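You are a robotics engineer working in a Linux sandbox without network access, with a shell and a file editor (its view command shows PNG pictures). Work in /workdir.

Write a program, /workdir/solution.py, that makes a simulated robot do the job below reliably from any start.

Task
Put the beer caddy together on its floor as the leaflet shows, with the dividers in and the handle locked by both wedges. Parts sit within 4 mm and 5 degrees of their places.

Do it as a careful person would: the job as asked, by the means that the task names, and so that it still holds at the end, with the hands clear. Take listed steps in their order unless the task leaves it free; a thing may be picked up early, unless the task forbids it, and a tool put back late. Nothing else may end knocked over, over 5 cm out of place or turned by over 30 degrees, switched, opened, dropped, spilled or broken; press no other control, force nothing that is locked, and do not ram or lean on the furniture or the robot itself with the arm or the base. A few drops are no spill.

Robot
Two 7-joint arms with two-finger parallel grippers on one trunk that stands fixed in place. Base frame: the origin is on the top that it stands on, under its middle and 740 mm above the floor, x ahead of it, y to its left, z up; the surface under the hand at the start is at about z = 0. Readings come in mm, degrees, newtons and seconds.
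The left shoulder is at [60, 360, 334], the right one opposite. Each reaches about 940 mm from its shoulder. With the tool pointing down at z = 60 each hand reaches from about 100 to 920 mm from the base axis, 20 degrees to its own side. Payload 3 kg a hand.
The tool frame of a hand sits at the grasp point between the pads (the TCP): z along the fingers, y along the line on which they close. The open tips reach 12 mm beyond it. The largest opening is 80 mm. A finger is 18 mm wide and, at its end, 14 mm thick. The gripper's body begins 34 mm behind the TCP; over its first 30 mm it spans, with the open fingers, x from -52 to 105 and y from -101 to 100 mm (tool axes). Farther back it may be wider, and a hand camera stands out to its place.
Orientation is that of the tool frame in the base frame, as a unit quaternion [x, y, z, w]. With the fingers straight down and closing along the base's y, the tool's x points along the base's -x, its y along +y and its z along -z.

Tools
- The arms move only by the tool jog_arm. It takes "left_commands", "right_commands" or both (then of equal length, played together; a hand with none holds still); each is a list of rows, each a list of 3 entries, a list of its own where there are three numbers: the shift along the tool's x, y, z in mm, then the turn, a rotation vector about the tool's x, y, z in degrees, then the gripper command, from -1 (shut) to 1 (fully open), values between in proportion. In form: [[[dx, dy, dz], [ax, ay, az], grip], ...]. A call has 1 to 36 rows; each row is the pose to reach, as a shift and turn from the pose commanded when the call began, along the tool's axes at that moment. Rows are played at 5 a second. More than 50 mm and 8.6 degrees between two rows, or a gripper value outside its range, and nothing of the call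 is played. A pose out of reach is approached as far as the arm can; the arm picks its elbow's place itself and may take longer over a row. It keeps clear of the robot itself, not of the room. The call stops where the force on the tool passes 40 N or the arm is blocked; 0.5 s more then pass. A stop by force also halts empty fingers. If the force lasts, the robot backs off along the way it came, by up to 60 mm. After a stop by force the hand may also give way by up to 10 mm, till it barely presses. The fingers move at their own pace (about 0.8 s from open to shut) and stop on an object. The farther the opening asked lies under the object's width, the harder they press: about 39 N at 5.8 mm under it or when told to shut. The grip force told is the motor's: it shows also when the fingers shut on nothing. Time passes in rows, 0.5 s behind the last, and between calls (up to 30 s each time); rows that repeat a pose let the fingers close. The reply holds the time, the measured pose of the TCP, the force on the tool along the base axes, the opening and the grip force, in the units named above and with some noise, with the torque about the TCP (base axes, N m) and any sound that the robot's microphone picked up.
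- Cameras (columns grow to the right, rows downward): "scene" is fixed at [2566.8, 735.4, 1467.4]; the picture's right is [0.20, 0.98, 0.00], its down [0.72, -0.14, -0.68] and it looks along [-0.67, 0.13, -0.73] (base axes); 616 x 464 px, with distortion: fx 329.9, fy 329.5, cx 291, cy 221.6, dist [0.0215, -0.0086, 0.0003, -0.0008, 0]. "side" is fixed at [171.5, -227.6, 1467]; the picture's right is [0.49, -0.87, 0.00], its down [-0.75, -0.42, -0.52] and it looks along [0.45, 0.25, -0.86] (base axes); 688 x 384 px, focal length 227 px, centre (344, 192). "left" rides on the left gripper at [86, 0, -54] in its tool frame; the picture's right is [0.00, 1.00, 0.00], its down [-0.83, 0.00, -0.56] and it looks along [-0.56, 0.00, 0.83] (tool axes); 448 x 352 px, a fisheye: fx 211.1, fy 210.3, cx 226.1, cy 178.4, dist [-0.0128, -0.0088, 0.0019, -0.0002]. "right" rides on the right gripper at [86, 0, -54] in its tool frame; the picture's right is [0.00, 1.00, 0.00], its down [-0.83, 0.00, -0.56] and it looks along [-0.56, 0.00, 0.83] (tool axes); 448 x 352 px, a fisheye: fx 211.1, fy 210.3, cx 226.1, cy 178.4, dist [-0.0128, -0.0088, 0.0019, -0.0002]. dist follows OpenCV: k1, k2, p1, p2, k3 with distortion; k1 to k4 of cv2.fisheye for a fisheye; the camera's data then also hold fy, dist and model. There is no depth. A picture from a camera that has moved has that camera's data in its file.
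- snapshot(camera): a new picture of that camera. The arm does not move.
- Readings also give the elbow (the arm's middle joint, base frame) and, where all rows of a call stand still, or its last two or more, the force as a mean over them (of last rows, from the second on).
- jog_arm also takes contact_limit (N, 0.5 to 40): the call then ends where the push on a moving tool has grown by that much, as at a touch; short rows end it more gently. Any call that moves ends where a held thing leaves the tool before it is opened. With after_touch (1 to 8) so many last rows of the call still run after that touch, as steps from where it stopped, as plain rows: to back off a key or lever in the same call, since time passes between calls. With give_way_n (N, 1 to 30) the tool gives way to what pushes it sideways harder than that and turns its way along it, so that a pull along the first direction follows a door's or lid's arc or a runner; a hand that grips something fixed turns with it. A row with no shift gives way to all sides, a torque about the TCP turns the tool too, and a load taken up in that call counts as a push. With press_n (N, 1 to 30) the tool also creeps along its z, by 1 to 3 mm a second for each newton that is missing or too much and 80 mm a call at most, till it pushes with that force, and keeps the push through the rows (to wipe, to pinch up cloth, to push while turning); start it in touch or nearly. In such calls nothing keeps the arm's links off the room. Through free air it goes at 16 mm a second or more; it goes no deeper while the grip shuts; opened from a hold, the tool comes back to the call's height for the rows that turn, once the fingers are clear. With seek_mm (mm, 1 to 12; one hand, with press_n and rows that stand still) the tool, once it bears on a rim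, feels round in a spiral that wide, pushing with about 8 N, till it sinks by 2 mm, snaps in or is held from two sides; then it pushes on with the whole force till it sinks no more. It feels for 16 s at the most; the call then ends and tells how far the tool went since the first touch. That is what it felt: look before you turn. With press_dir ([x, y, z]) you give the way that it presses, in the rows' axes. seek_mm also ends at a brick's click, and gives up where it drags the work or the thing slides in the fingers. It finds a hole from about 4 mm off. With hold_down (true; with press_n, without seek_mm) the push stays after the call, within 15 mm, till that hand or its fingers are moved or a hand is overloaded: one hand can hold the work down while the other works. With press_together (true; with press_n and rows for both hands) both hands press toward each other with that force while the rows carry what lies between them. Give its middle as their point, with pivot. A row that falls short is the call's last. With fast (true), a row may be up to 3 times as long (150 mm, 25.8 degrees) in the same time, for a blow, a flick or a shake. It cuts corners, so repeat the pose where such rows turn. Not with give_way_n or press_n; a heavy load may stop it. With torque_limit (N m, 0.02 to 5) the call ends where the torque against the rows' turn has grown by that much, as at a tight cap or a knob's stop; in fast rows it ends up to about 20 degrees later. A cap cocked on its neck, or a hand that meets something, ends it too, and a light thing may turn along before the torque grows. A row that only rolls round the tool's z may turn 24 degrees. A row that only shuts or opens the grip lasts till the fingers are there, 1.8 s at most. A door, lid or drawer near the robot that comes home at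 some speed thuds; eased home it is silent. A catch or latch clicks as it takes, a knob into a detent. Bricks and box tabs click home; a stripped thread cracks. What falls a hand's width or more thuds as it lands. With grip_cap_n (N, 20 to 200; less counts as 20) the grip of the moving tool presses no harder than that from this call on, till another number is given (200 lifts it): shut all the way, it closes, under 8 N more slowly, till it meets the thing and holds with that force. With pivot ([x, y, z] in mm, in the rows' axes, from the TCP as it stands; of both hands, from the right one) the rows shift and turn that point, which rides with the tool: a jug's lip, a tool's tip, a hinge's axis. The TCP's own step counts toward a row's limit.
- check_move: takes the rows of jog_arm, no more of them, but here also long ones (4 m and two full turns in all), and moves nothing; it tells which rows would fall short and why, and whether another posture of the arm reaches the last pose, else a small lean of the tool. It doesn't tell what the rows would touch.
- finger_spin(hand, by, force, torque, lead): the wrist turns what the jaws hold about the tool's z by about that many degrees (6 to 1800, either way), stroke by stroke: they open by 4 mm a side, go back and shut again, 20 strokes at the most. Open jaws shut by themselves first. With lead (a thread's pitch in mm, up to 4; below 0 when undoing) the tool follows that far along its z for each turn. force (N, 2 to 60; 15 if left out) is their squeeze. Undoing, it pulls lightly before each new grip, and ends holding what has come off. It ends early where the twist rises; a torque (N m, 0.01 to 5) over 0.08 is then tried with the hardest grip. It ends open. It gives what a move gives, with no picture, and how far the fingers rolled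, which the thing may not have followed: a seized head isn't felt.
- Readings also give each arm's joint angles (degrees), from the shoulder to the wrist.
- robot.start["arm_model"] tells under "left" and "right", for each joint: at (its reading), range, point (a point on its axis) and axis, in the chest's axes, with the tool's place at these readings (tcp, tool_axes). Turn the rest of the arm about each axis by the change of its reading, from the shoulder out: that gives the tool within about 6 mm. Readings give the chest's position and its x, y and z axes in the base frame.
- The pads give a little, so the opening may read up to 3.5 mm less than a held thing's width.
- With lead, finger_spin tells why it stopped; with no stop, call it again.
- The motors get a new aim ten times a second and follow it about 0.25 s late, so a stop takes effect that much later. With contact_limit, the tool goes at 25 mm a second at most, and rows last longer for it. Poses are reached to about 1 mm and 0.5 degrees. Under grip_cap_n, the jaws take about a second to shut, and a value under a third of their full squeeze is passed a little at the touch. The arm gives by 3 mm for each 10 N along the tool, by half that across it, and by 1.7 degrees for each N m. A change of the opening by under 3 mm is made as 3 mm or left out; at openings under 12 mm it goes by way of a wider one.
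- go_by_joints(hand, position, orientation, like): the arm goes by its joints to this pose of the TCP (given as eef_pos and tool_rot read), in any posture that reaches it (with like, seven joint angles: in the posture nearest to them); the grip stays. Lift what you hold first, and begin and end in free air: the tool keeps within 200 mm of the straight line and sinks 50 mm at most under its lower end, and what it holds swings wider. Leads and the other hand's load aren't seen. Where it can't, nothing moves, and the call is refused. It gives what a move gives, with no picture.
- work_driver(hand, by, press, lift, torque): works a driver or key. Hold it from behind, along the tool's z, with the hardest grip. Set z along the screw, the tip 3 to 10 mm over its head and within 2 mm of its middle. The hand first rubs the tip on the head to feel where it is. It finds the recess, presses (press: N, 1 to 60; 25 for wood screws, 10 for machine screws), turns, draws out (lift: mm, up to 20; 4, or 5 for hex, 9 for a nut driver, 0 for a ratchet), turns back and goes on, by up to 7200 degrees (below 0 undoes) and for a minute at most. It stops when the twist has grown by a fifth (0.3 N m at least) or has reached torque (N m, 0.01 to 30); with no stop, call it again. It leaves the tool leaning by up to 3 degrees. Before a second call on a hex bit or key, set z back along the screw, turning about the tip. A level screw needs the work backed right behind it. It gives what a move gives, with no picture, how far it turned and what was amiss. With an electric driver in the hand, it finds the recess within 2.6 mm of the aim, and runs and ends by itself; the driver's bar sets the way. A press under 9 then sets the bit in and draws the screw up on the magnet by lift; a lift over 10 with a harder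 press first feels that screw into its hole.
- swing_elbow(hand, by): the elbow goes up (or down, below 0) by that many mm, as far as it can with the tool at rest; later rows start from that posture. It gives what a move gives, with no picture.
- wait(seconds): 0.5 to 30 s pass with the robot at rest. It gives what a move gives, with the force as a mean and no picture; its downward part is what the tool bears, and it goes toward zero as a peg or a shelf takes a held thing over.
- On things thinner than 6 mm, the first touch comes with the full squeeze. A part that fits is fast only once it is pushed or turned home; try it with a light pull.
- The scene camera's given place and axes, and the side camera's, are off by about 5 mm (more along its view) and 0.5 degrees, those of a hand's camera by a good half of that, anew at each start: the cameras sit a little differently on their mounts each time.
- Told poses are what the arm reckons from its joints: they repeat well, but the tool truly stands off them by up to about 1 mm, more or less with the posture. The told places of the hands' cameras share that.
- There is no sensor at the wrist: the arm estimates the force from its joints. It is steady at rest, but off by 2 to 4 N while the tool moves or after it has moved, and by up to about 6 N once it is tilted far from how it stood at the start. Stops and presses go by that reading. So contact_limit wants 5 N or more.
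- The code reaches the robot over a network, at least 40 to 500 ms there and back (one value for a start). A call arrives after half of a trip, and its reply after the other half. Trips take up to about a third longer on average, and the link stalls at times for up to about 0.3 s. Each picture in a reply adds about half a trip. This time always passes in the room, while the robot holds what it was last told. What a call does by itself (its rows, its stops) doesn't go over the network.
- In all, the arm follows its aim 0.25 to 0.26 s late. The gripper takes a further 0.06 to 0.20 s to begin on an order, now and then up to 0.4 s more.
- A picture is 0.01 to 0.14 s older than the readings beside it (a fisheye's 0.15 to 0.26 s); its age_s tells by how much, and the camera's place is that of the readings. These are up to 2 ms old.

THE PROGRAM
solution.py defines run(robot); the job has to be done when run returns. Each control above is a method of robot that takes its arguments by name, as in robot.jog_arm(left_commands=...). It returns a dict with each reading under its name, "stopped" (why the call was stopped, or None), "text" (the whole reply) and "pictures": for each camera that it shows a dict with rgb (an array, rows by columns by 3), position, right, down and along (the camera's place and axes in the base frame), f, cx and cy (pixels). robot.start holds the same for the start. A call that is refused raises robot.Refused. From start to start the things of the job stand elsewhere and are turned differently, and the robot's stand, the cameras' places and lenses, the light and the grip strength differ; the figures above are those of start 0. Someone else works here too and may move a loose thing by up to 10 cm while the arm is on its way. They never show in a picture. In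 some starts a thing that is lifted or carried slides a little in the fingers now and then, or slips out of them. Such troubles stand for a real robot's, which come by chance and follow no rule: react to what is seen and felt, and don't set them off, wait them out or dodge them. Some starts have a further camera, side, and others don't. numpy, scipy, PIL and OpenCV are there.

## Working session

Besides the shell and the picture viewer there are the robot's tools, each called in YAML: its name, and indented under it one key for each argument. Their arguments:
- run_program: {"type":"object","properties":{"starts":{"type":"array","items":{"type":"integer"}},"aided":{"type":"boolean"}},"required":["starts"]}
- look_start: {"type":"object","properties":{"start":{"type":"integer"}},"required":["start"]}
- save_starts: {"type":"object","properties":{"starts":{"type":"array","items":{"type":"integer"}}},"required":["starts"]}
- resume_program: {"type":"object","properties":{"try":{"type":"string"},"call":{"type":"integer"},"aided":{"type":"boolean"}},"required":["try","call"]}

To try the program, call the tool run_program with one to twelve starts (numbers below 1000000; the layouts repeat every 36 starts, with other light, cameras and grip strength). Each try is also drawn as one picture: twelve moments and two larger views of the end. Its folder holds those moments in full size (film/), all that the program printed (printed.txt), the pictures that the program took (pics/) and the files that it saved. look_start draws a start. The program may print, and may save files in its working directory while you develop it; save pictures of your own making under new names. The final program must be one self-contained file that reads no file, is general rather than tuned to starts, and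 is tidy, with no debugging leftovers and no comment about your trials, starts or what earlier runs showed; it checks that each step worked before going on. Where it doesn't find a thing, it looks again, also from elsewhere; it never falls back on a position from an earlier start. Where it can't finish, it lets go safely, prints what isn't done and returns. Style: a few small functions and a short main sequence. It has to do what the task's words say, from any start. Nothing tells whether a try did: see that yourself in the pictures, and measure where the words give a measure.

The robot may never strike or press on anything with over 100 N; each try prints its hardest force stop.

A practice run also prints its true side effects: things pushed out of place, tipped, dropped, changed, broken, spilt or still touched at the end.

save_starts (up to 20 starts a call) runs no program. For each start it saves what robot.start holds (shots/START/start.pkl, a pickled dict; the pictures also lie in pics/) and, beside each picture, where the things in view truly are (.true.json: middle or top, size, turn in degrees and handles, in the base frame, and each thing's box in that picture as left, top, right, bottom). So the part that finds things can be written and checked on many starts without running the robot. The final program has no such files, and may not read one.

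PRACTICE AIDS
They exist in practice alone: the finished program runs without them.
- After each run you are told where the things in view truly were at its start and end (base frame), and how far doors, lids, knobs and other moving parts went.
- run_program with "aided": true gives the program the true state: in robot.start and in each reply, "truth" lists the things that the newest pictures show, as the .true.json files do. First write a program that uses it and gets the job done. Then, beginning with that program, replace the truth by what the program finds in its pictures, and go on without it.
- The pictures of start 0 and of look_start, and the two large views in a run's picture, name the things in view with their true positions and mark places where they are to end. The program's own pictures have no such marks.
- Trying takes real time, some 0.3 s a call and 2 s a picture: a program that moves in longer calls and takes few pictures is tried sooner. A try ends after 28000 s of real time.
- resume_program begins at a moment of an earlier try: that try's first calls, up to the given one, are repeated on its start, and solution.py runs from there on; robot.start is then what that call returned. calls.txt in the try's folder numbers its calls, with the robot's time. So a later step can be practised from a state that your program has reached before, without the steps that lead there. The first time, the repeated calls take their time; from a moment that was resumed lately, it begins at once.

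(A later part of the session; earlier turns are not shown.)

```bash
cd /workdir && cat src/d_arms.py src/e_plan.py
```

```text
# ---------------------------------------------------------------- arms

CAMERA_IN_TOOL = frame(86, 0, -54, ry=-34.2) @ frame(rz=90)
WIDE = 80
FAR = 35
MARGIN = 25
WALL_BEHIND_FLOOR = 370
DETOURS = [(50, 0, 0), (120, 0, 0), (0, 0, 35), (0, 0, 70), (0, 0, 160), (0, 0, 300), (0, 100, 100), (150, 80, 150), (0, 220, 200)]
PARKED = combinations((0, 20), [-40], [0], (105, 85), [0], [60], [-45]).T


def gaps(points, bodies, radii=0):
    """For each row of points or balls: its least distance from the bodies, as far as that is below FAR."""
    reach, axes = FAR + float(np.max(radii)), points.reshape(-1, 3).T.astype(np.float32, order="C")
    gap = np.full(axes.shape[1], reach)
    for body in bodies:
        skin = body.skin.T.astype(np.float32, order="C")
        near = np.flatnonzero(((axes > (skin - reach).min(1, keepdims=True)) & (axes < (skin + reach).max(1, keepdims=True))).all(0))
        if len(near):
            gap[near] = np.minimum(gap[near], body.distance(axes[:, near].T))
    return (gap.reshape(points.shape[:2]) - radii).min(1)


def bounds(points, bodies, radii=0):
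    """For each row of points or balls: its least distance from the bodies, the table, the trunk and the wall."""
    x, y, z = np.moveaxis(points, -1, 0)
    wall = [y - body.place[1] + WALL_BEHIND_FLOOR for body in bodies if body.shape is FLOOR]
    shoulders = np.maximum(np.hypot(x - 60, np.minimum(np.abs(y) - 290, 0)) - 65, z - 450) + 1000 * np.any(radii)
    fixed = np.min([z, np.hypot(x + z / 6, y) - 55, shoulders, *wall], 0) - radii
    return np.minimum(fixed.min(1), gaps(points, bodies, radii))


def clearance(points, centres, radii, bodies):
    return np.minimum(bounds(points, bodies), bounds(centres, bodies, radii))


@cache
def hand_skin(opening):
    return np.concatenate([body.skin for body in hand_bodies(np.eye(4), opening)])


class Arm:
    """One arm: its readings, what it holds, and its moves."""

    def __init__(self, robot, side, scene):
        self.robot, self.side, self.scene, self.other = robot, side, scene, None
        self.chain, self.mount = Chain(robot.start, side), Mount()
        self.sign = np.sign(self.chain.shoulder[1])
        self.opening, self.load, self.grip, self.failures = WIDE, None, None, 0
        self.read(robot.start)
        self.aim = self.tool

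    def told(self, reply):
        return rigid(Rotation.from_quat(reply[f"{self.side}_tool_rot"]).as_matrix(), reply[f"{self.side}_eef_pos"])

    def read(self, reply):
        self.tool = self.told(reply)
        self.joints = np.array(reply[f"{self.side}_joint angles"])
        self.force = np.array(reply[f"{self.side}_contact_force"])
        self.width = reply[f"{self.side}_grip_width"]
        if self.load and self.width < 1:
            self.load = None
            raise Trouble("the part slipped out of the fingers")
        if self.load:
            self.load.pose = self.tool @ self.grip

    def hold(self, part):
        """From now on the part rides with the hand, as it lies now."""
        self.load, self.grip = part, inv(self.tool) @ part.pose

    def varied(self, costs):
        """Costs, shuffled the more the more often the step has failed, so that it is tried in another way."""
        return costs + 1.5 * self.failures * np.random.default_rng(self.failures).random(len(costs))

    def settle(self):
        """Waits till the pictures show the arms at rest."""
        reply = self.robot.wait(seconds=0.5)
        self.read(reply)
        self.other.read(reply)

    def look(self):
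        picture = self.robot.snapshot(camera=self.side)["pictures"][self.side]
        return View(picture, self.mount, [Body(WRIST, self.other.tool)] + hand_bodies(self.tool, self.width) + hand_bodies(self.other.tool, self.other.width))

    def jog(self, tools, **options):
        """Plays tool poses as rows; False if the robot stopped on the way."""
        for rows in np.array_split(tools, len(tools) // 20 + 1):
            commands = [[step[:3], step[3:], 2 * self.opening / WIDE - 1] for step in to_step(self.aim, rows).tolist()]
            reply = self.robot.jog_arm(**{f"{self.side}_commands": commands}, **options)
            way = np.concatenate([between(a, b, 0.1, 0.1) for a, b in zip([self.aim, *rows], rows)])
            off = norm(way[:, :3, 3] - reply[f"{self.side}_eef_pos"])
            self.aim = way[off.argmin() if reply["stopped"] or off[-1] > 10 else -1]
            self.read(reply)
            if off[-1] > 10 and not reply["stopped"] or reply["stopped"] and (not options or off.min() > 3):
                self.aim = self.tool
            if reply["stopped"] or off[-1] > 10:
                return False
        return True

    def move(self, *tools, stride=20, **options):
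        """Goes straight from pose to pose, so many mm a row."""
        return self.jog(np.concatenate([between(a, b, stride, min(stride, 7)) for a, b in zip([self.aim, *tools], tools)]), **options)

    def fingers(self, opening):
        self.opening = opening
        if opening:
            self.load = None
        self.move(self.aim)

    def swing(self, joints):
        """Goes to a posture, all joints in step; a way that bends far is done in halves."""
        way = np.linspace(self.joints, joints, 11)
        tools = self.chain.forward(way)[0]
        places, short = tools[:, :3, 3], np.abs(joints - self.joints).max() < 12
        straight = norm(places - np.linspace(*places[::10], 11)).max() < 120 and places[:, 2].min() > places[::10, 2].min() - 30
        if (straight or short) and self.go_by_joints(tools[-1], joints):
            return
        if not short:
            self.swing(way[5])
            self.swing(joints)
        elif not self.move(tools[-1]):
            raise Trouble(f"the {self.side} arm may not go there")

    def go_by_joints(self, tool, joints):
        """False if the robot refuses."""
        try:
            reply = self.robot.go_by_joints(hand=self.side, position=tool[:3, 3].tolist(), like=joints.tolist(),
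                                            orientation=Rotation.from_matrix(tool[:3, :3]).as_quat().tolist())
        except self.robot.Refused:
            return False
        arrived = max(apart(tool, self.told(reply))) < 5
        self.aim = tool if arrived else self.told(reply)
        self.read(reply)
        if not arrived:
            raise Trouble(f"the {self.side} arm was stopped on its way")
        return True

    def extent(self, joints):
        """For rows of joint angles: points on the hand and its load, and the centres and radii of the arm's balls."""
        skin = hand_skin(round(self.width))
        skin = np.r_[skin, placed(self.grip, self.load.shape.skin)] if self.load else skin
        return placed(self.chain.forward(joints)[0], skin), *self.chain.balls(joints)

    def elbow_room(self, joints, postures):
        """For rows of joint angles: the least distance from the other arm in any of its postures."""
        points, centres, radii = self.extent(joints)
        radii = radii - MARGIN * (norm(centres[0] - self.chain.shoulder) < 110)
        hands = [body for tool in self.other.chain.forward(postures)[0] for body in hand_bodies(tool, self.other.width)]
        return np.min([gaps(points, hands), gaps(centres, hands, radii),
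                       self.other.chain.distance(postures, points[:, ::5]),
                       self.other.chain.distance(postures, centres, radii)], 0)

    def room(self, joints, avoid=()):
        """For rows of joint angles: the free space round the arm; the other one counts as it stands and in these postures."""
        return np.minimum(clearance(*self.extent(joints), [body for body in self.scene if body is not self.load]),
                          self.elbow_room(joints, np.array([self.other.joints, *avoid])))

    def route(self, goal, margin=MARGIN):
        """The quickest clear chain of postures that ends in the goal; empty if there is none."""
        ends = np.array([self.joints, goal])
        tight = self.room(ends)
        if tight[1] <= 0:
            return []

        def roomy(joints):
            return self.room(joints) >= np.minimum(tight - 0.2 * np.abs(tight) - 2 + np.abs(joints[:, None] - ends) @ SWEEP / 60, margin).min(1)

        def clear(a, b):
            way = np.linspace(a, b, int(np.abs(a - b) @ SWEEP / 20) + 2)
            return roomy(way[::5]).all() and roomy(way).all()

        if clear(*ends):
            return ends[1:]
        nodes = self.stations(ends)
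        nodes = np.r_[ends, nodes[roomy(nodes)]]
        times, checked = np.abs(nodes[:, None] - nodes).max(2) + 30, set()
        for _ in range(300):
            before, path = dijkstra(times, indices=1, return_predecessors=True)[1], [0]
            while before[path[-1]] >= 0:
                path.append(before[path[-1]])
            legs = [leg for leg in zip(path, path[1:]) if leg not in checked]
            if not path[1:]:
                break
            if not legs:
                return nodes[path[1:]]
            checked.add(legs[0])
            if not clear(*nodes[list(legs[0])]):
                times[legs[0]] = times[legs[0][::-1]] = 0
        return self.route(goal, 10) if margin > 10 else []

    def stations(self, ends):
        """Postures round the way between two: with the hand higher up, drawn back or anyhow."""
        way = np.linspace(*ends, 5).repeat(len(DETOURS), 0)
        tools = self.chain.forward(way)[0]
        back, near, up = np.tile(DETOURS, (5, 1)).T
        tools[:, :3, 3] += near[:, None] * unit((self.chain.shoulder - tools[:, :3, 3]) * (1, 1, 0))
        found = self.chain.solve(frame(z=up) @ tools @ frame(z=-back), way)[0]
        found = np.r_[found, np.random.default_rng(0).normal(found.repeat(2, 0), 15)]
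        return found[self.chain.spare(found).min(1) > 4]

    def go(self, goal):
        """Goes to a posture; False if there is no clear way."""
        route = self.route(goal)
        for joints in route:
            self.swing(joints)
        return len(route) > 0

    def travel(self, goal, then=()):
        """Goes to a posture; the other arm first makes way if it is near that one or those that are to follow."""
        postures = np.array([goal, *then])
        crowded = self.elbow_room(np.r_[postures, np.linspace(self.joints, goal, 6)[1:]], self.other.joints[None]).min() < MARGIN
        if crowded or not self.go(goal):
            self.other.make_way(postures)
            if not self.go(goal):
                raise Trouble(f"there is no clear way for the {self.side} arm")

    def reach(self, postures, costs=0, avoid=()):
        """Goes to the best of the postures that leaves room, also for those postures of the other arm; False if there is none."""
        costs = costs + self.chain.strain(postures) + np.abs(postures - self.joints).max(1, initial=0) / 300
        failed = []
        for goal in postures[np.argsort(self.varied(costs))]:
            if all(np.abs(goal - other).max() > 30 for other in failed) and self.room(goal[None], avoid)[0] > MARGIN:
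                if self.go(goal):
                    return True
                failed.append(goal)
        return False

    def park(self, avoid=()):
        return self.reach(np.r_[PARKED, np.where(np.arange(7) < 6, PARKED, self.joints)], avoid=avoid)

    def make_way(self, avoid=()):
        """Parks if the hand is empty; the other arm goes first if it shuts this one in."""
        if not self.load and not self.park(avoid):
            self.other.park()
            self.park(avoid)

    def face(self, pose, target, distance, sides, slant, lowest=0, avoid=(), rolls=(0,)):
        """Turns the camera on a target in the pose's axes, as nearly as it can from one of those sides and that slant from the vertical."""
        scale, side, lean, roll = combinations((0.85, 1, 1.2, 1.5), np.min(sides) + np.arange(0, 360, 20), range(-30, 16, 15), rolls)
        turn = np.abs((side[:, None] - sides + 180) % 360 - 180).min(1)
        tools = pose @ frame(*target, rx=180, rz=side) @ frame(ry=-slant - lean) @ frame(z=-distance * scale, rz=90 + roll)
        bodies = self.scene + [Body(shape, self.other.tool) for shape in (PALM, WRIST)]
        hidden = np.any([body.hides(pose[:3] @ (*target, 1), tools[:, :3, 3], -1) for body in bodies if body is not self.other.load], 0)
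        tools = tools @ inv(CAMERA_IN_TOOL)
        high = placed(tools, hand_skin(WIDE))[..., 2].min(1) > lowest
        index, postures = self.chain.postures(tools[high])
        return self.reach(postures, ((4 * np.log(scale)) ** 2 + (turn / 30) ** 2 + (lean / 14) ** 2 + 12 * hidden)[high][index], avoid)


# ---------------------------------------------------------------- grasps

def grasps(places, tilts, rolls=(0,), turn=0):
    """Tool poses on a part and their costs, from places (x, z, cost) and tilts in and out of the part's plane."""
    rows = [(*place, *rest) for place, *rest in product(places, tilts, rolls, (0, 180))]
    x, z, cost, tilt, roll, side = np.array(rows).T
    poses = frame(x, 0, z, rx=roll, rz=turn) @ frame(ry=tilt) @ frame(rx=180, rz=side)
    return poses, cost + (tilt / 40) ** 2 + np.abs(roll) / 3


def both(*values):
    return [sign * value for value in values for sign in ((1, -1) if value else (1,))]


GRASPS = {
    PANEL: grasps([(8, 128, 0)], both(0, 10, 20, 30, 38)),
    SLAT: grasps([(x, 6, abs(x) / 60) for x in both(0, 29, 64)] + [(x, 12, 4) for x in both(95)],
                 both(0, 8, 16, 25, 35, 45), both(0, 8, 16)),
    LONG: grasps([(x, z, abs(x) / 60 + z / 8 - 4) for x in both(0, 18, 52, 85) for z in (38, 43)], both(0, 8, 16, 25)),
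    SHORT: grasps([(x, 36, 0) for x in both(55)], both(0, 10, 20, 28, 34, 40), both(0, 6, 12, 18, 23, 28, 33)),
    HANDLE: grasps([(x, z, z / 4 + abs(x) / 100) for x in both(20, 105, 129) for z in (6, 10)], both(0, 15, 25, 35, 45)),
    WEDGE: grasps([(0, 26, 0)], both(0, 4, 8, 12, 16, 19, 22, 26), turn=90),
}
PRESSES = {
    PANEL: grasps([(2, 155, 0)], both(0, 10)),
    SLAT: grasps([(0, 27, 0)], both(0, 10, 16)),
    LONG: grasps([(0, 61, 0)], both(0, 10)),
    SHORT: grasps([(x, 58, abs(x) / 10) for x in both(0, 12)], both(0, 10), both(0, 8, 16), turn=90),
    WEDGE: grasps([(1, 45, 0)], both(0, 10), both(0, 8), turn=90),
}
MIDDLE = grasps([(x, 6, 0) for x in both(20)], both(0, 15))
WIDTH = {PANEL: 12, SLAT: 9, LONG: 5, SHORT: 5, HANDLE: 20, WEDGE: 21}
GAPE = {PANEL: 50, SLAT: 22, LONG: 24, SHORT: 34, HANDLE: 28, WEDGE: 34}
BACK = frame(z=-60)
LIFT = frame(z=50)
Hold = namedtuple("Hold", "cost arm part pose grasp joints")


def square(grasps):
    return np.abs(grasps[:, :3, 1]).max(1) > 0.9999


def squared(grasp):
    """The grasp once the pads have turned the part flat between them."""
    closing = grasp[:3, 1]
    return rigid(Rotation.align_vectors([np.round(closing)], [closing])[0].as_matrix() @ grasp[:3, :3], grasp[:3, 3])


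def way_back(stops):
    """The axis of the goal that points to where the part comes from."""
    return np.round(unit(stops[0, :3, 3]))


def holds(arm, part, pose, stops=None, choice=None, shut=False):
    """The grasps, best first, with which the arm can lift the part from the pose, or bring it there by way of the stops."""
    poses, costs = choice or GRASPS[part.shape]
    if stops is None:
        tools = np.stack([pose @ poses @ BACK, pose @ poses, LIFT @ pose @ poses], 1)
    else:
        tools = pose @ stops[0] @ from_step(np.outer((0, 0.5, 1), to_step(stops[0], stops[-1]))) @ poses[:, None]
        behind = poses[:, :3, 3] @ way_back(stops) > (part.shape.skin @ way_back(stops)).max() - 40
        in_sight = arm.sign * tools[:, 0, 1, 2] < (0.45 if choice else 0.3)
        costs = np.where(behind & in_sight & (square(poses) | bool(choice)), costs, np.inf)
    skin = hand_skin(0 if shut else GAPE[part.shape])
    bodies = [body for body in arm.scene if body is not part]
    points = placed(tools[:, 1 if stops is None else 2], skin)
    free = np.isfinite(costs) & (np.minimum(gaps(placed(poses, skin), [Body(part.shape, np.eye(4))]), bounds(points, bodies)) > 0.5)
    index, joints = arm.chain.postures(tools[free, 0], (0, -20, 20, -45, 45))
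    index, chain = np.flatnonzero(free)[index], joints[:, None]
    for k in (1, 2):
        joints, solved = arm.chain.solve(tools[index, k], chain[:, -1])
        index, chain = index[solved], np.concatenate([chain, joints[:, None]], 1)[solved]
    balls = arm.chain.balls(chain.reshape(-1, 7))
    room = clearance(placed(tools[index].reshape(-1, 4, 4), skin[skin[:, 2] < -20]), *balls, bodies)
    room = np.minimum(room, arm.other.chain.distance(PARKED[:1], *balls) - 8).reshape(-1, 3).min(1)
    costs = arm.varied(costs)[index] + arm.chain.strain(chain.reshape(-1, 7)).reshape(-1, 3).max(1) + 12 / room.clip(0.1)
    best = {}
    for k in np.argsort(costs):
        if room[k] > 2:
            best.setdefault(index[k], Hold(costs[k], arm, part, pose, poses[index[k]], chain[k]))
    return list(best.values())


def as_held(arm):
    """The grasps that equal the one with which the arm holds its load."""
    twins = arm.load.shape.twins
    return twins @ inv(arm.grip), np.zeros(len(twins))


def side_by_side(shape, grasp, others, margin=8):
    """Which of the other grasps leave room beside a hand that holds the part with the first one."""
    hand = hand_bodies(grasp, GAPE[shape]) + [Body(WRIST, grasp)]
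    return gaps(placed(others, np.r_[hand_skin(GAPE[shape]), WRIST.skin]), hand) > margin


def next_grasps(arm, grasp, puts):
    """What the other hand is to grip next, None for nothing, so that this grasp leads to one of the puts; cheapest first."""
    found = []
    for put in puts[:16]:
        shape = put.part.shape
        wanted = shape.twins @ put.grasp
        if put.arm is not arm:
            found += [(put.cost + 2, other) for other in wanted[side_by_side(shape, grasp, wanted)]]
        elif (np.add(*apart(grasp, wanted)) < 3).any():
            found.append((put.cost, None))
    for put in [] if found else puts[:3]:
        poses, costs = GRASPS[shape]
        poses = (HALF_TURNS[:, None] @ poses[square(poses) & (costs < 4)]).reshape(-1, 4, 4)
        poses = thinned(poses[shape.distance(poses[:, :3, 3]) < 0], 60)
        poses = poses[side_by_side(shape, grasp, poses)]
        for wanted in shape.twins @ put.grasp:
            found += [(put.cost + 6, other) for other in poses[side_by_side(shape, wanted, poses)]]
    return sorted(found, key=lambda choice: choice[0])


def meetings(giver, grasp, centre):
    """Postures of both arms, the best first, in which the other hand can go for the giver's load with that grasp."""
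    taker = giver.other
    heading, dip, spin = combinations((-50, -25, 0, 25), (0, 20, 40, 60), range(0, 360, 45))
    parts = frame(rz=taker.sign * (90 + heading)) @ frame(ry=90 + dip) @ frame(rz=spin) @ giver.grip
    parts[:, :3, 3] = centre
    givers, first = giver.chain.postures(parts @ inv(giver.grip))
    takers, second = taker.chain.postures(parts @ grasp)
    backed, solved = taker.chain.solve(parts[takers] @ grasp @ BACK, second)
    bodies = [body for body in giver.scene if body is not giver.load]
    solved &= clearance(*taker.extent(backed), bodies) > MARGIN
    costs = giver.chain.strain(first)[:, None] + taker.chain.strain(second) + taker.chain.strain(backed)
    pairs = np.argwhere((givers[:, None] == takers) & solved & (clearance(*giver.extent(first), bodies) > MARGIN)[:, None])
    for i, j in sorted(pairs, key=lambda pair: costs[tuple(pair)]):
        if taker.elbow_room(second[[j]], first[[i]])[0] > 8:
            yield first[i], backed[j]
```

```bash
cd /workdir && cat src/f_job.py src/g_main.py src/x_dev.py
```

```text
# ---------------------------------------------------------------- the leaflet's steps

# goals: the part's pose on the caddy's floor, or equal ones; stops: the poses on its way in, seen from the goal;
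# watch: target, distance, sides and slant for the other hand's camera, in the goal's axes.
Step = namedtuple("Step", "name shape goals stops watch")
LAY_READY = Step("handle", HANDLE, frame(-10, 194, rz=(0, 180)), frame(z=(50, 0.5)), ((0, 0, 30), 300, (-90, 90), 55))
STEPS = [
    *(Step("end panel", PANEL, [frame(108 * end, 0, 134, rz=90 * end)], frame(z=(55, 20, 9, -0.5)),
           ((0, 8, -84), 240, 90 - 45 * end, 50)) for end in (1, -1)),
    *(Step("slat", SLAT, [frame(0, 71.5 * side, z, rz=90 - 90 * side)], frame(z=(245 - z, 192 - z, 155 - z, 138 - z, -0.5)),
           ((0, 0, 120 - z), 280, (-90, 90), 58)) for z in (28, 66, 104) for side in (-1, 1)),
    Step("long divider", LONG, frame(0, 0, 51, rz=(0, 180)),
         frame((0, 0, 0, 2, 0), (70, 0, 0, 0, 0), (255, 130, 14, 5.5, -0.5), ry=(0, 0, 2.5, 2.5, 0)), ((0, 0, 70), 280, (-90, 90), 45)),
    *(Step("short divider", SHORT, [frame(34 * end, 0, 54, rz=90 * end)], frame(z=(150, 120, 92, 75, 34)),
           ((0, 0, 86), 280, (40, 140), 50)) for end in (1, -1)),
    Step("handle", HANDLE, [frame(0, 0, 243.2)], frame((-268, -260, -236, -48, -24, 0), 0, (40, 0, 0, 0, 0, 0)), ((-114, 0, 0), 200, 300, 65)),
    *(Step("wedge", WEDGE, [frame(124.8 * end, 0, 252.4, rz=90 - 90 * end)], frame((4, 3, 3, 1.5), 0, (79, 36, 25, 14)),
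           ((0, 0, 9), 190, (-40, 40), 65)) for end in (-1, 1)),
]
KIT = {LEAFLET: 1, PANEL: 2, HANDLE: 1, SLAT: 6, LONG: 1, SHORT: 2, WEDGE: 2}
FROM_ABOVE = {"left": [((200, -40, 60), 430, 125, 35), ((-220, -40, 60), 450, 80, 35), ((-200, 0, 60), 430, 10, 25)],
              "right": [((-250, 0, 60), 420, 60, 15), ((220, -30, 60), 430, 200, 30), ((320, 0, 40), 390, 150, 22)]}
FROM_NEAR = {"left": [((x, -30, 0), 250, side, 30) for x, side in ((-60, 20), (0, 90), (60, 160))],
             "right": [((x, -30, 0), 250, side, 30) for x, side in ((0, 270), (60, 180), (-40, 90))]}
MOUNT_ERROR = (4, 4, 6, 0.6, 0.6, 0.6)
ARM_ERROR = (0.5, 0.5, 0.5, 0.1, 0.1, 0.1)
NUDGES = 0.5 * np.array([(0, 0, 0), (0, 0, 0), (0, 1, 0), (0, -1, 0), (1, 0, 1), (-1, 0, -1), (0, 2, 0), (0, -2, 0), (2, 0, 2), (-2, 0, -2)])
FAR_HOLE = ((102, 0, 0), 200, 240, 65)
FACE_ON = ((0, 0, 0), 240, (-90, 90), 85)
HANDLE_END = ((135, 0, 12), 190, (-55, 55), 55)
FOOT = frame(z=-127)
SWAY = 9


def stances(shape):
    if shape is LEAFLET:
        return [frame(z=138, rx=30.2)]
    return [frame(z=shape.high[2] + (0 if shape in (FLOOR, HANDLE) else 3.7))]


def short_of(part, pose, way):
    """How far any point of the part is still back from a pose, on the way by which it comes in."""
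    return ((placed(inv(pose) @ part.pose, part.shape.skin) - part.shape.skin) @ way).max()


def best(holds_found):
    return sorted(holds_found, key=lambda hold: hold.cost)


class Job:
    """The two arms, and what they know of the table."""

    def __init__(self, robot):
        self.scene, self.built, self.homes, self.floor, self.source = [], [], {}, None, None
        self.left, self.right = self.arms = [Arm(robot, side, self.scene) for side in ("left", "right")]
        self.left.other, self.right.other = self.right, self.left

    def look(self, *arms):
        arms[0].settle()
        return [arm.look() for arm in arms]

    def find_floor(self):
        for arm in self.arms:
            arm.move(frame(z=max(450 - arm.aim[2, 3], 0)) @ arm.aim, stride=40)
        views = self.look(*self.arms)
        found = Search(views, (550, -50), (330, 450)).find(FLOOR, stances(FLOOR), [], 1)
        if not found:
            raise Trouble("the caddy's floor is not in sight")
        self.floor = found[0]
        self.floor.pose = self.floor.pose @ frame(rz=0 if self.floor.pose[0, 0] > 0 else 180)
        self.scene[:] = self.built[:] = [self.floor]
        return views

    def calibrate(self, views):
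        """Fits the cameras' mounts together with the parts."""
        bodies = [body for body in self.scene if body.shape is not LEAFLET]
        loose = {arm.mount: MOUNT_ERROR for arm in self.arms} | {body: resting(body.shape) for body in bodies}
        self.floor.pose = frame(*self.floor.place[:2], rz=to_step(np.eye(4), self.floor.pose)[5]) @ stances(FLOOR)[0]
        loose[self.floor] = (8, 8, 0.1, 0.02, 0.02, 2)
        fit(views, bodies, self.scene, loose, (5, 4, 3, 2, 1.5))
        fit(views, bodies, self.scene, loose | {view: ARM_ERROR for view in views}, (1.5, 1, 1))

    def lacking(self, shape):
        return KIT[shape] - sum(body.shape is shape for body in self.scene)

    def search(self, views, shapes):
        """Adds to the scene what it still lacks of these shapes."""
        search = Search(views, self.floor.place + (10, -45, 0), (400, 260))
        for shape in filter(self.lacking, shapes):
            self.scene += search.find(shape, stances(shape), self.scene, self.lacking(shape))

    def tour(self, sights, lowest):
        """Pictures of points that are given in the axes of the caddy's floor, taken from above that height."""
        views = []
        for arm in self.arms:
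            for sight in sights[arm.side]:
                if arm.face(self.floor.pose, *sight, lowest):
                    views += self.look(arm)
            arm.park()
        return views

    def survey(self):
        views = self.find_floor()
        self.right.park()
        for sights, lowest, shapes in ((FROM_ABOVE, 330, (LEAFLET, PANEL)), (FROM_NEAR, 130, KIT)):
            views += self.tour(sights, lowest)
            self.calibrate(views)
            self.search(views, shapes)
        self.calibrate(views)

    def look_again(self):
        """Forgets the loose things that are no longer where they were, and searches for what is lacking."""
        views = self.tour(FROM_ABOVE, 330)
        fit(views, self.built, self.scene, {view: ARM_ERROR for view in views}, (1.5, 1))
        for body in [body for body in self.scene if body not in self.built]:
            if support(body, views, self.scene) < 0.8:
                fit(views, [body], self.scene, {body: (2, 2, 0.3, 0.1, 0.1, 1)}, (2, 1))
                print('again', body.place, round(support(body, views, self.scene), 2))
            if support(body, views, self.scene) < (0.78 if body.shape in (SLAT, HANDLE) else 0.4):
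                self.scene.remove(body)
        self.search(views, KIT)
        if any(map(self.lacking, KIT)):
            self.search(views + self.tour(FROM_NEAR, 130), KIT)

    def puts(self, step, part, arms, choice=None):
        """The holds with which the arms can put the part in."""
        return best(hold for arm in arms for goal in self.floor.pose @ step.goals for hold in holds(arm, part, goal, step.stops, choice))

    def choose(self, step):
        """The best hold for picking up a part for the step."""
        parts = [body for body in self.scene if body.shape is step.shape and body not in self.built]
        if not parts:
            raise Trouble(f"no {step.name} is in sight")
        puts, plans = self.puts(step, parts[0], self.arms), []
        for pick in best(hold for part in parts for arm in self.arms for hold in holds(arm, part, part.pose)):
            if not puts or plans and pick.cost + puts[0].cost > plans[0].cost:
                break
            costs = [cost for cost, _ in next_grasps(pick.arm, squared(pick.grasp), puts)]
            plans = best(plans + [pick._replace(cost=pick.cost + min(costs, default=np.inf))])
        if not plans or plans[0].cost == np.inf:
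            raise Trouble(f"no {step.name} can be gripped")
        return plans[0]

    def pick(self, hold):
        arm, part, swing = hold.arm, hold.part, 100 / hold.part.shape.high[0]
        arm.travel(hold.joints[0], hold.joints)
        y, yaw = combinations(range(-9, 10), swing * np.arange(-4, 4.1, 0.8))
        views, others = self.look(arm), set(self.scene) - {part}
        seen = best_match(part.shape, part.pose @ frame(y=y, rz=yaw), views, others, (swing / 3, 1, 0.3, 0.5, 0.1, swing), [FLIP], 0.4)
        if not seen or norm(seen.place - part.place) > 6 and not arm.failures:
            raise Trouble("the part is no longer where it was seen")
        print('pick', arm.side, part.place, 'moved', to_step(part.pose, seen.pose))
        grasp = FLIP @ hold.grasp if apart(part.pose, seen.pose)[1] > 90 else hold.grasp
        self.source = part.pose = seen.pose
        self.grab(arm, part, grasp)
        arm.move(LIFT @ arm.aim, stride=6)
        arm.grip = inv(squared(grasp))
        return arm

    def grab(self, arm, part, grasp):
        arm.opening = GAPE[part.shape]
        arm.move(part.pose @ grasp @ BACK)
        if arm.move(part.pose @ grasp, contact_limit=10):
            arm.fingers(0)
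            print('width', arm.width, 'force', arm.force)
            if 1 < arm.width < WIDTH[part.shape] + 14:
                return arm.hold(part)
        self.let_go(arm, part)
        raise Trouble("the fingers missed the part")

    def let_go(self, arm, part, *way):
        arm.fingers(GAPE[part.shape])
        arm.move(*way or [arm.aim @ BACK])
        arm.fingers(WIDE)

    def watch(self, arm):
        """Pictures from both hands, squared with the caddy; notes how its end panels lean and where its handle lies."""
        views = self.look(arm, arm.other)
        loose = {view: ARM_ERROR for view in views}
        for body, home in self.homes.items():
            if body.shape is PANEL:
                settle_on(body, home @ FOOT @ frame(rx=both(*np.arange(0, 4.1, 0.4))) @ inv(FOOT), views, self.scene)
                settle_on(body, body.pose @ FOOT @ frame(rx=both(0, 0.14)) @ inv(FOOT), views, self.scene)
            if body.shape is HANDLE:
                loose[body] = (1, 0.3, 0.1, 0.05, 0.05, 0.1)
        fit(views, self.built, self.scene, loose, (3, 2, 1.5, 1))
        return views

    def measure(self, arm):
        """Finds out from both cameras how the load lies in the hand; the pads hold it flat."""
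        part, views, grasp = arm.load, self.watch(arm), squared(inv(arm.grip))
        expected = part.pose
        part.pose, play = arm.tool @ inv(grasp), (1, 1, 1, *0.05 + np.abs(grasp[:3, 1]))
        fit(views, [part], self.scene, {part: play}, (4, 3, 2, 1.5, 1))
        share = support(part, views, self.scene)
        if share < 0.7:
            x, z, turn = combinations(range(-24, 25, 3), range(-24, 25, 3), both(*range(0, 90 if arm.failures else 19, 3)))
            grips = np.r_[frame(x, 0, z, ry=turn) @ inv(grasp), inv(grasp) @ frame(x=range(-100, 101, 2))]
            grips, others = grips[part.shape.distance(inv(grips)[:, :3, 3]) < 11], set(self.scene) - {part}
            slid = best_match(part.shape, arm.tool @ grips, views, others, play, [FLIP] * (part.shape is WEDGE))
            if slid and support(slid, views, others) > share + 0.12:
                part.pose = slid.pose
            elif share < 0.36:
                raise Trouble("the part in the hand is not to be made out")
        fit(views, self.built + [part], self.scene, {part: play} | {view: ARM_ERROR for view in views}, (1, 1))
        print('in hand', round(share, 2), to_step(expected, part.pose))
        arm.hold(part)

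    def hand_over(self, giver, step):
        taker, part = giver.other, giver.load
        choices = next_grasps(giver, inv(giver.grip), self.puts(step, part, self.arms))
        centre = self.floor.place + (-60, 70, 430)
        for grasp, *postures in ((grasp, *pair) for _, grasp in choices if grasp is not None for pair in meetings(giver, grasp, centre)):
            giver.travel(postures[0])
            expected = part.pose
            taker.face(expected, *FACE_ON, rolls=range(0, 360, 90))
            self.measure(giver)
            if max(apart(expected, part.pose)) > 5:
                return giver
            taker.travel(postures[1])
            self.grab(taker, part, grasp)
            self.let_go(giver, part)
            giver.park()
            return taker
        raise Trouble("the part cannot be handed over")

    def carry(self, arm, step):
        """Brings the load to the start of its way in, with a grip that suits; gives that hold."""
        for _ in range(5):
            puts = self.puts(step, arm.load, [arm], as_held(arm))
            if not puts:
                arm = self.hand_over(arm, step)
                continue
            arm.grip = inv(puts[0].grasp)
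            arm.travel(puts[0].joints[0], puts[0].joints)
            arm.other.face(puts[0].pose, *step.watch, avoid=puts[0].joints)
            self.measure(arm)
            if max(apart(puts[0].grasp, inv(arm.grip))) < 5:
                return puts[0]
        raise Trouble("no grip on the part lets it go in")

    def sways(self):
        """How far the end panels lean along the caddy, at the height of the handle."""
        return [(panel.pose - home)[:3] @ (0, 0, 109.5, 1) @ self.floor.pose[:3, 0]
                for panel, home in self.homes.items() if panel.shape is PANEL]

    def seat(self, put):
        """The part's goal; that of a wedge moves with the panel and the handle beside it."""
        if put.part.shape is not WEDGE:
            return put.pose
        panel, handle = (to_step(put.pose, body.pose @ inv(home) @ put.pose) for body, home in self.homes.items()
                         if body.shape is not WEDGE and body.distance(put.pose[:3, 3]) < 40)
        return put.pose @ frame((panel[0] + handle[0]) / 2, handle[1])

    def advance(self, put, before, stop, way):
        """Takes the load from one stop to the next; where it catches, it is drawn back and aimed a little aside."""
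        arm, part = put.arm, put.part
        for nudge in frame(*(NUDGES * (1 - np.abs(way))).T):
            start, end = tools = self.seat(put) @ nudge @ [before, stop] @ inv(arm.grip)
            if apart(put.grasp, inv(arm.grip))[1] > 12 or gaps(placed(tools, hand_skin(round(arm.width))), self.built).min() < -2:
                break
            arm.move(start, stride=3)
            free = arm.move(end, stride=max(2, apart(before, stop)[0] / 10), contact_limit=8)
            pressed = arm.force
            self.measure(arm)
            lag = short_of(part, self.seat(put) @ stop, way)
            print('stop', stop[:3, 3], 'nudge', nudge[:3, 3], free, pressed, 'lag', lag.round(1), 'sway', np.array(self.sways()), 'off', to_step(self.seat(put) @ stop, part.pose))
            if lag < 3.2 and np.abs(self.sways()).max(initial=0) < 14:
                return
            arm.move(start, stride=5)
        raise Trouble("the part does not go in")

    def insert(self, put, step):
        """Takes the load along the step's stops and lets go; if it does not go in, it is taken out again."""
        arm, part, back = put.arm, put.part, [put.arm.aim]
        try:
            for before, stop in zip(step.stops, step.stops[1:]):
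                if part.shape is HANDLE and apart(before, stop)[0] > 100:
                    arm.other.face(put.pose, *FAR_HOLE, avoid=put.joints)
                self.advance(put, before, stop, way_back(step.stops))
                back.insert(0, arm.aim)
        except Trouble:
            if arm.load:
                arm.move(*back, stride=5)
                raise
        if part.shape is HANDLE:
            arm.move(self.along(max(self.sways(), key=abs, default=0)) @ arm.aim, arm.aim, stride=2, contact_limit=8)
        self.let_go(arm, part, *[] if part.shape is HANDLE else back[-2:])

    def along(self, shift):
        """A shift along the caddy."""
        return frame(*shift * self.floor.pose[:3, 0])

    def check(self, put, way):
        """How far short of its place a part has come to rest."""
        part, views, goal = put.part, self.watch(put.arm), self.seat(put)
        settle_on(part, goal @ frame(*np.outer(way, np.arange(max(short_of(part, goal, way), 0) + 3))), views, self.scene)
        fit(views, [part], self.scene, {part: (1,) * 6}, (1.5, 1, 1))
        print('placed', to_step(goal, part.pose), round(support(part, views, self.scene), 2), np.array(self.sways()))
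        return short_of(part, goal, way) if support(part, views, self.scene) > 0.36 else np.inf

    def press(self, put):
        """Pushes a part down with the tips of the shut fingers; True if they feel it at its place."""
        arm, part, goal = put.arm, put.part, self.seat(put)
        found = holds(arm, part, goal, frame(z=(70, 0)), PRESSES[part.shape], shut=True)
        if not found:
            raise Trouble("there is no room to push the part home")
        arm.fingers(0)
        arm.travel(found[0].joints[0], found[0].joints)
        start, home = arm.aim, goal @ found[0].grasp
        arm.move(frame(z=-10) @ home, stride=3, contact_limit=12)
        depth = home[2, 3] - arm.tool[2, 3]
        print('pressed', arm.force, depth.round(1))
        arm.move(start)
        arm.fingers(WIDE)
        return abs(depth) < 3

    def place(self, step):
        arm = next((arm for arm in self.arms if arm.load), None) or self.pick(self.choose(step))
        put = self.carry(arm, step)
        self.insert(put, step)
        if step.shape is not HANDLE and (self.check(put, way_back(step.stops)) > 3 or step.shape is WEDGE) and not self.press(put):
            raise Trouble("the part is not at its place")
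        if step is not LAY_READY:
            self.homes[put.part], put.part.pose = put.pose, self.seat(put)
            self.built.append(put.part)

    def centre_handle(self):
        """Looks at the handle from its ends, and slides it to the middle in such a way that it draws the end panels upright."""
        handle = next(body for body in self.built if body.shape is HANDLE)
        home = self.homes[handle]
        for _ in range(4):
            for arm, end in zip(self.arms, (home @ FLIP, home)):
                arm.face(end, *HANDLE_END)
            views = self.watch(self.left)
            settle_on(handle, home @ frame(x=both(*np.arange(0, 36, 0.7))), views, self.scene)
            off = to_step(home, handle.pose)[0]
            print('centre', off.round(1), np.array(self.sways()))
            if abs(off) < 2 and np.abs(self.sways()).max() < 3:
                return
            hold = best(hold for arm in self.arms for hold in holds(arm, handle, handle.pose, choice=MIDDLE))[0]
            hold.arm.travel(hold.joints[0], hold.joints)
            self.grab(hold.arm, handle, hold.grasp)
            hold.arm.load, middle = None, self.along(-off) @ hold.arm.aim
            hold.arm.move(*(self.along(shift) @ middle for shift in (-SWAY, SWAY, 0)), stride=2, contact_limit=10)
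            print('slid', hold.arm.force, apart(middle, hold.arm.aim)[0].round(1))
            hold.arm.move(middle, stride=2)
            self.let_go(hold.arm, handle)
            handle.pose = home
        raise Trouble("the handle does not stay in the middle")

    def retry(self, action, *details):
        """Does the action; after a trouble it clears the empty hands away, looks again and tries anew."""
        for failures in range(5):
            self.left.failures = self.right.failures = failures
            try:
                if failures:
                    self.withdraw()
                    if self.floor and not (self.left.load or self.right.load):
                        self.look_again()
                return action(*details)
            except Trouble as trouble:
                print('TROUBLE', trouble)
                last = trouble
        raise last

    def withdraw(self):
        for arm in [arm for arm in self.arms if not arm.load]:
            arm.fingers(max(arm.opening, 25))
            arm.make_way()
            arm.fingers(WIDE)

    def set_down(self):
        """Puts a part that is still in a hand back where it came from, or else down where it is."""
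        for arm in [arm for arm in self.arms if arm.load]:
            part = arm.load
            with suppress(Trouble):
                for hold in holds(arm, part, self.source, frame(z=(60, 0)), as_held(arm))[:1]:
                    arm.travel(hold.joints[0], hold.joints)
            with suppress(Trouble):
                arm.move(frame(z=-part.skin[:, 2].min()) @ arm.aim, contact_limit=6)
            self.let_go(arm, part)

    def mount(self, step):
        """Does a step; a handle that no hand can push all the way in is left to be centred from its middle."""
        if step.shape is HANDLE and not self.puts(step, Body(HANDLE, None), self.arms):
            step = step._replace(stops=step.stops[:-1])
        self.retry(self.place, step)
        if step is not LAY_READY and step.shape in (HANDLE, WEDGE):
            self.retry(self.centre_handle)


def run(robot):
    job, to_do = Job(robot), list(STEPS)
    try:
        job.retry(job.survey)
        job.mount(LAY_READY)
        while to_do:
            job.mount(to_do[0])
            to_do.pop(0)
    except (Trouble, robot.Refused) as trouble:
        print(f"Stopped because {trouble}. Not done: {', '.join(step.name for step in to_do)}.")
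    for action in (job.set_down, job.withdraw):
        with suppress(Trouble, robot.Refused):
            action()


import pickle, time, traceback, os
np.set_printoptions(suppress=True, precision=1, linewidth=200, floatmode='fixed')
SHAPES = dict(FLOOR=FLOOR, LEAFLET=LEAFLET, PANEL=PANEL, SLAT=SLAT, LONG=LONG, SHORT=SHORT, HANDLE=HANDLE, WEDGE=WEDGE)
NAME = {v: k for k, v in SHAPES.items()}
def state(job):
    return dict(scene=[(NAME[b.shape], b.pose, b in job.built) for b in job.scene], homes={job.scene.index(b): p for b, p in job.homes.items()},
        arms={a.side: dict(mount=a.mount.pose, aim=a.aim, tool=a.tool, width=a.width, joints=a.joints, opening=a.opening, grip=a.grip, load=job.scene.index(a.load) if a.load in job.scene else None) for a in job.arms})
def restore(job, st):
    for n, p, built in st['scene']:
        b = Body(SHAPES[n], np.array(p)); job.scene.append(b)
        if built: job.built.append(b)
        if n == 'FLOOR': job.floor = b
    job.homes.update({job.scene[k]: p for k, p in st['homes'].items()})
    for a in job.arms:
        d = st['arms'][a.side]; a.mount.pose = np.array(d['mount']); a.opening = d['opening']; a.aim = np.array(d['aim'])
        if d['load'] is not None: a.load = job.scene[d['load']]; a.grip = np.array(d['grip'])
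class Spy:
    def __init__(s, robot): s.robot = robot; s.start = robot.start; s.Refused = robot.Refused; s.log = []; s.job = None
    def __getattr__(s, name):
        def call(**kw):
            e = dict(name=name, kw=kw, state=state(s.job), where=[f.name for f in traceback.extract_stack()[-6:-1]]); s.log.append(e)
            try: r = getattr(s.robot, name)(**kw)
            except s.Refused as x: print('REFUSED', name, x); e['refused'] = str(x); raise
            e['reply'] = r; s.clock = r.get('clock', getattr(s, '__dict__').get('clock'))
            extra = [l for l in r['text'].split('\n') if l and not l.startswith(('left', 'right', 'chest', 'clock', 'hardest', 'stops so'))] if name != 'snapshot' else []
            if extra: print('  #%d' % len(s.log), ' '.join(extra)[:230])
            return r
        return call
_run, _init, _mount, _survey = run, Job.__init__, Job.mount, Job.survey
def run(robot):
    spy = Spy(robot); marks = {}
    def init(job, r):
        _init(job, r); spy.job = job
    def mount(job, step):
        k = next((k for k, s in enumerate(STEPS) if s is step), -1)
        if k in SKIP.get(round(robot.start['left_eef_pos'][0]), ()) or k >= LAST or RESUME and k < FIRST: return
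        if k < 0: print('\nFOUND', [(NAME[b.shape], *b.place.round(1).tolist()) for b in job.scene])
        print(f'== step {k} {step.name} call {len(spy.log)} clock {spy.__dict__.get("clock")} cpu {time.process_time():.0f}'); marks[k] = (sum('reply' in e for e in spy.log), state(job))
        _mount(job, step)
    Job.__init__, Job.mount = init, mount
    if RESUME: Job.survey = lambda job: restore(job, pickle.loads(RESUME))
    try: _run(spy)
    except Exception: print('CRASH', traceback.format_exc()[-900:])
    pickle.dump(dict(log=spy.log, marks=marks), open('log.pkl', 'wb'))
    print('cpu', round(time.process_time()), '\n' + '-' * 2048)
SKIP = {}
```

```bash
cd /workdir && cat dg.py p.sh lg.py t_l.py t_v.py t_z.py fake.py ed.py t_cl.py f2.sh build.py; ls runs | tail -20
```

```text
import sys,glob,re
for d in sorted(glob.glob('/workdir/runs/'+sys.argv[1])):
    out=[]; 
    for l in open(d+'/printed.txt'):
        if m:=re.match(r'== step (\S+) .*call (\d+)',l): out.append(f'[{m[1]}@{m[2]}]')
        elif 'TROUBLE' in l or 'CRASH' in l or 'Stopped b' in l: out.append('!!'+l.split('TROUBLE')[-1].strip()[:40])
        elif l.startswith('REFUSED'): out.append('R')
        elif m:=re.match(r'\s+#(\d+) (.*)',l): out.append('#'+m[1]+('t' if 'force on the tool changed' in l and 'heard' not in l else ' '+m[2][:70]))
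        elif m:=re.search(r'lag (\S+) sway \[(.*?)\]',l):
            if float(m[1])>=3.2 or max([abs(float(x)) for x in m[2].split()]+[0])>=8: out.append(f'lag{m[1]}'+(f'sw{[round(float(x)) for x in m[2].split()]}' if max([abs(float(x)) for x in m[2].split()]+[0])>=8 else ''))
        elif m:=re.search(r'in hand (\S+) \[(.*?)\]',l):
            v=[float(x) for x in m[2].split()]
            if max(map(abs,v))>4 or float(m[1])<.42: out.append(f'hand{m[1]}{[round(x) for x in v]}'.replace(' ',''))
        elif m:=re.search(r'placed \[(.*?)\] (\S+)',l):
            v=[float(x) for x in m[1].split()]
            if max(map(abs,v))>2.5 or float(m[2])<.45: out.append(f'placed{m[2]}{[round(x) for x in v]}'.replace(' ',''))
        elif l.startswith(('pressed','centre','slid')): out.append(re.sub(' +',' ',l.strip()))
    print(d.split('/')[-1],re.sub(r'(\[\S+@\d+\] )+(?=\[\S+@)','',' '.join(out)).replace('R R','RR').replace('R R','RR'))
#!/bin/bash
# p.sh RUN FROMSTEP [lines]
sed -n "/== step $2 /,\$p" runs/$1/printed.txt | grep -v "^again" | sed 's/the force on the tool changed by as much as was asked.*/touch/; s/; the commanded pose.*//' | cut -c1-190 | head -${3:-30}
from dev import *
SHAPES = dict(FLOOR=FLOOR, LEAFLET=LEAFLET, PANEL=PANEL, SLAT=SLAT, LONG=LONG, SHORT=SHORT, HANDLE=HANDLE, WEDGE=WEDGE)
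class Log:
    def __init__(s,run):
        s.dir=glob.glob(f'/workdir/runs/{run}')[0]; d=pickle.load(open(s.dir+'/log.pkl','rb')); s.log=d['log']; s.marks=d['marks']
    def scene(s,n):
        st=s.log[n-1]['state']; B=[Body(SHAPES[a],p) for a,p,_ in st['scene']]
        return B,[b for b,x in zip(B,st['scene']) if x[2]],{k:B[a['load']] for k,a in st['arms'].items() if a['load'] is not None}
    def view(s,n,M=None):
        e=s.log[n-1]; k=e['kw']['camera']; A=e['state']['arms']
        m=M[k] if M else Mount()
        if not M: m.pose=A[k]['mount']
        v=View(e['reply']['pictures'][k],m,[b for a in A.values() for b in hand_bodies(a['tool'],a['width'])]+[Body(WRIST,a['tool']) for j,a in A.items() if j!=k]); v.side=k; v.n=n; v.tool=A[k]['tool']; return v
    def snaps(s,a=1,b=10**6): return [n for n,e in enumerate(s.log,1) if e['name']=='snapshot' and a<=n<=b]
    def show(s,a,b):
        for n in range(a,min(b,len(s.log))+1):
            e=s.log[n-1]; r=e.get('reply',{}); kw=e['kw']
            if e['name']=='snapshot': print(n,'snap',kw['camera']); continue
            k=kw.get('hand') or ('left' if 'left_commands' in kw else 'right')
            if not r: print(n,e['name'],'REFUSED',np.round(kw.get('like',0))); continue
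            print(n,'/'.join(e['where'][-3:]),k[0],r['clock'],np.round(r[k+'_eef_pos'],1),'q',np.round(r[k+'_joint angles']).astype(int),'F',np.array(r[k+'_contact_force']),'w',r[k+'_grip_width'],r[k+'_finger_force'],(r['stopped'] or '')[:40])
if __name__=='__main__':
    Log(sys.argv[1]).show(int(sys.argv[2]),int(sys.argv[3]))
def high(run):
    from tr import truth
    L=Log(run); M={'left':Mount(),'right':Mount()}; V=[L.view(n,M) for n in L.snaps()[:8]]
    return V,M,true_bodies(truth(int(run.split('start')[1])%36))
from lg import *
L=Log(sys.argv[1]); a,b=int(sys.argv[2]),int(sys.argv[3])
print(' '.join(f"{n}{L.log[n-1]['kw']['camera'][0]}:{L.log[n-1]['where'][0 if len(sys.argv)>4 else 1]}" for n in L.snaps(a,b)))
from lg import *
ims=[]
for spec in sys.argv[2:]:
    run,ns=spec.split(':'); L=Log(run)
    for n in map(int,ns.split(',')):
        for m in L.snaps(1,n)[-2:]:
            v=L.view(m); B,built,loads=L.scene(m); print(run,m,v.side)
            ims.append(overlay(v,list(loads.values())+built,B,k=2)[:640])
mont(ims,'tmp/m.png',float(sys.argv[1]),2)
# t_z.py SHAPE K SIZE RUN:n,n  -> zoomed raw + overlay around the nearest/held body
from lg import *
ims=[]; sh=SHAPES[sys.argv[1]]; k=int(sys.argv[2]); S=int(sys.argv[3])
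for spec in sys.argv[4:]:
    run,ns=spec.split(':'); L=Log(run)
    for n in map(int,ns.split(',')):
        v=L.view(n); m=next(j for j in range(n,len(L.log)+1) if L.log[j-1]['name']!='snapshot' or j==len(L.log)); B,built,loads=L.scene(m)
        b=min((b for b in B if b.shape is sh),key=lambda b:(b not in loads.values(),norm(b.place-v.tool[:3,3])))
        c=v.project(b.place).astype(int).clip(S,(448-S,352-S)); crop=(c[0]-S,c[1]-S,c[0]+S,c[1]+S)
        ims+=[overlay(v,[],B,k,crop),overlay(v,[b]+built,B,k,crop)]; print(n,round(support(b,[v],B),2),len(v.edges(b,B)))
mont(ims,'tmp/m.png',1,4)
# kinematic stand-in for the robot: checks planning offline
from dev import *
from tr import truth
class Fake:
    class Refused(Exception): pass
    def __init__(s,n):
        s.start=pickle.load(open(f'/workdir/shots/{n}/start.pkl','rb')); s.r=dict(s.start); s.ch={k:Chain(s.start,k) for k in('left','right')}; s.t=0; s.log=[]
        s.q={k:np.array(s.start[k+'_joint angles']) for k in s.ch}; s.held=9
    def put(s,k,q):
        s.q[k]=q; T=s.ch[k].forward(q[None])[0][0]; s.r.update({k+'_eef_pos':T[:3,3],k+'_tool_rot':Rotation.from_matrix(T[:3,:3]).as_quat(),k+'_joint angles':q,'stopped':None}); return dict(s.r)
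    def go_by_joints(s,hand,position,orientation,like):
        s.t+=.9+abs(like-s.q[hand]).max()/42; s.log.append((hand[0],np.round(position).astype(int).tolist())); return s.put(hand,np.array(like))
    def jog_arm(s,**kw):
        k='left' if 'left_commands' in kw else 'right'; q=s.q[k]; T=s.ch[k].forward(q[None])[0][0]
        for a,b,g in kw[k+'_commands']:
            n,ok=s.ch[k].solve((T@from_step(a+b))[None],q,1); s.t+=.2
            if not ok[0]: print('   !! unreachable row',k); break
            q=n[0]
        s.r[k+'_grip_width']=max(s.held,(g+1)*40); s.t+=.7
        return s.put(k,q)
    def snapshot(s,camera): return s.start
def from_log(run,n):
    from lg import Log,SHAPES
    L=Log(run); st=L.log[n-1]['state']; R=Fake(int(run.split('start')[1])%36); J=Job(R)
    for nme,p,built in st['scene']:
        b=Body(SHAPES[nme],np.array(p)); J.scene.append(b)
        if built: J.built.append(b)
        if nme=='FLOOR': J.floor=b
    J.homes.update({J.scene[k]:p for k,p in st['homes'].items()})
    for a in J.arms:
        d=st['arms'][a.side]; R.r[a.side+'_grip_width']=d['width']; a.read(R.put(a.side,d['joints'])); a.tool=d['tool']; a.aim=d['aim']; a.mount.pose=d['mount']; a.opening=d['opening']
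        if d['load'] is not None: a.load=J.scene[d['load']]; a.grip=d['grip']
    return J,L
def sub(f,a,b):
    f='/workdir/src/'+{'a':'a_geometry','b':'b_kinematics','c':'c_vision','d':'d_arms','e':'e_plan','f':'f_job','x':'x_dev'}.get(f,f)+'.py'
    s=open(f).read(); assert s.count(a)==1,(f,a,s.count(a)); open(f,'w').write(s.replace(a,b))
from lg import *
L=Log(sys.argv[1]); n0=int(sys.argv[1].split('start')[1])%36; st=pickle.load(open(f'shots/{n0}/start.pkl','rb')); C={k:Chain(st,k) for k in('left','right')}
for n in range(int(sys.argv[2]),int(sys.argv[3])+1):
    e=L.log[n-1]; r=e.get('reply'); kw=e['kw']
    if e['name'] in('snapshot','wait') or not r: continue
    k=kw.get('hand') or ('left' if 'left_commands' in kw else 'right'); q=np.array(r[k+'_joint angles']); B,built,loads=L.scene(n)
    c,rad=C[k].balls(q[None]); d=np.array([b.distance(c[0])-rad for b in B if b is not loads.get(k)]); i,j=np.unravel_index(d.argmin(),d.shape)
    print(n,k[0],np.round(r[k+'_eef_pos']),q.round().astype(int),'gap',d.min().round(),'ball',j,c[0,j].round(),'fkerr',(C[k].forward(q[None])[0][0,:3,3]-r[k+'_eef_pos']).round(1),'F',r[k+'_contact_force'],[l[:50] for l in r['text'].split('\n') if 'leant' in l])
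#!/bin/bash
(timeout 560 python t_fake.py $1 > tmp/fa.txt 2>&1 &  timeout 560 python t_fake.py $2 > tmp/fb.txt 2>&1; wait); cat tmp/fa.txt tmp/fb.txt | sed 's/\.\([] ]\)/\1/g; s/  */ /g' | cut -c1-200
import sys,glob,pickle
first,last=int(sys.argv[1]),int(sys.argv[2]); res=None
if len(sys.argv)>3:
    m=pickle.load(open(f'runs/{sys.argv[3]}/log.pkl','rb'))['marks'][first]; res=pickle.dumps(m[1]); print('resume at own call',m[0])
s=''.join(open(f).read() for f in sorted(glob.glob('src/[a-w]_*.py')))+open('src/x_dev.py').read()+f'FIRST,LAST,RESUME={first},{last},{res!r}\n'
compile(s,'solution.py','exec'); open('solution.py','w').write(s)
015_start2
015_start3
015_start4
015_start5
016_start6
016_start7
016_start8
016_start9
017_start10
017_start11
017_start12
017_start14
017_start15
018_start18
019_start16
019_start17
019_start19
019_start22
019_start54
019_start62
```

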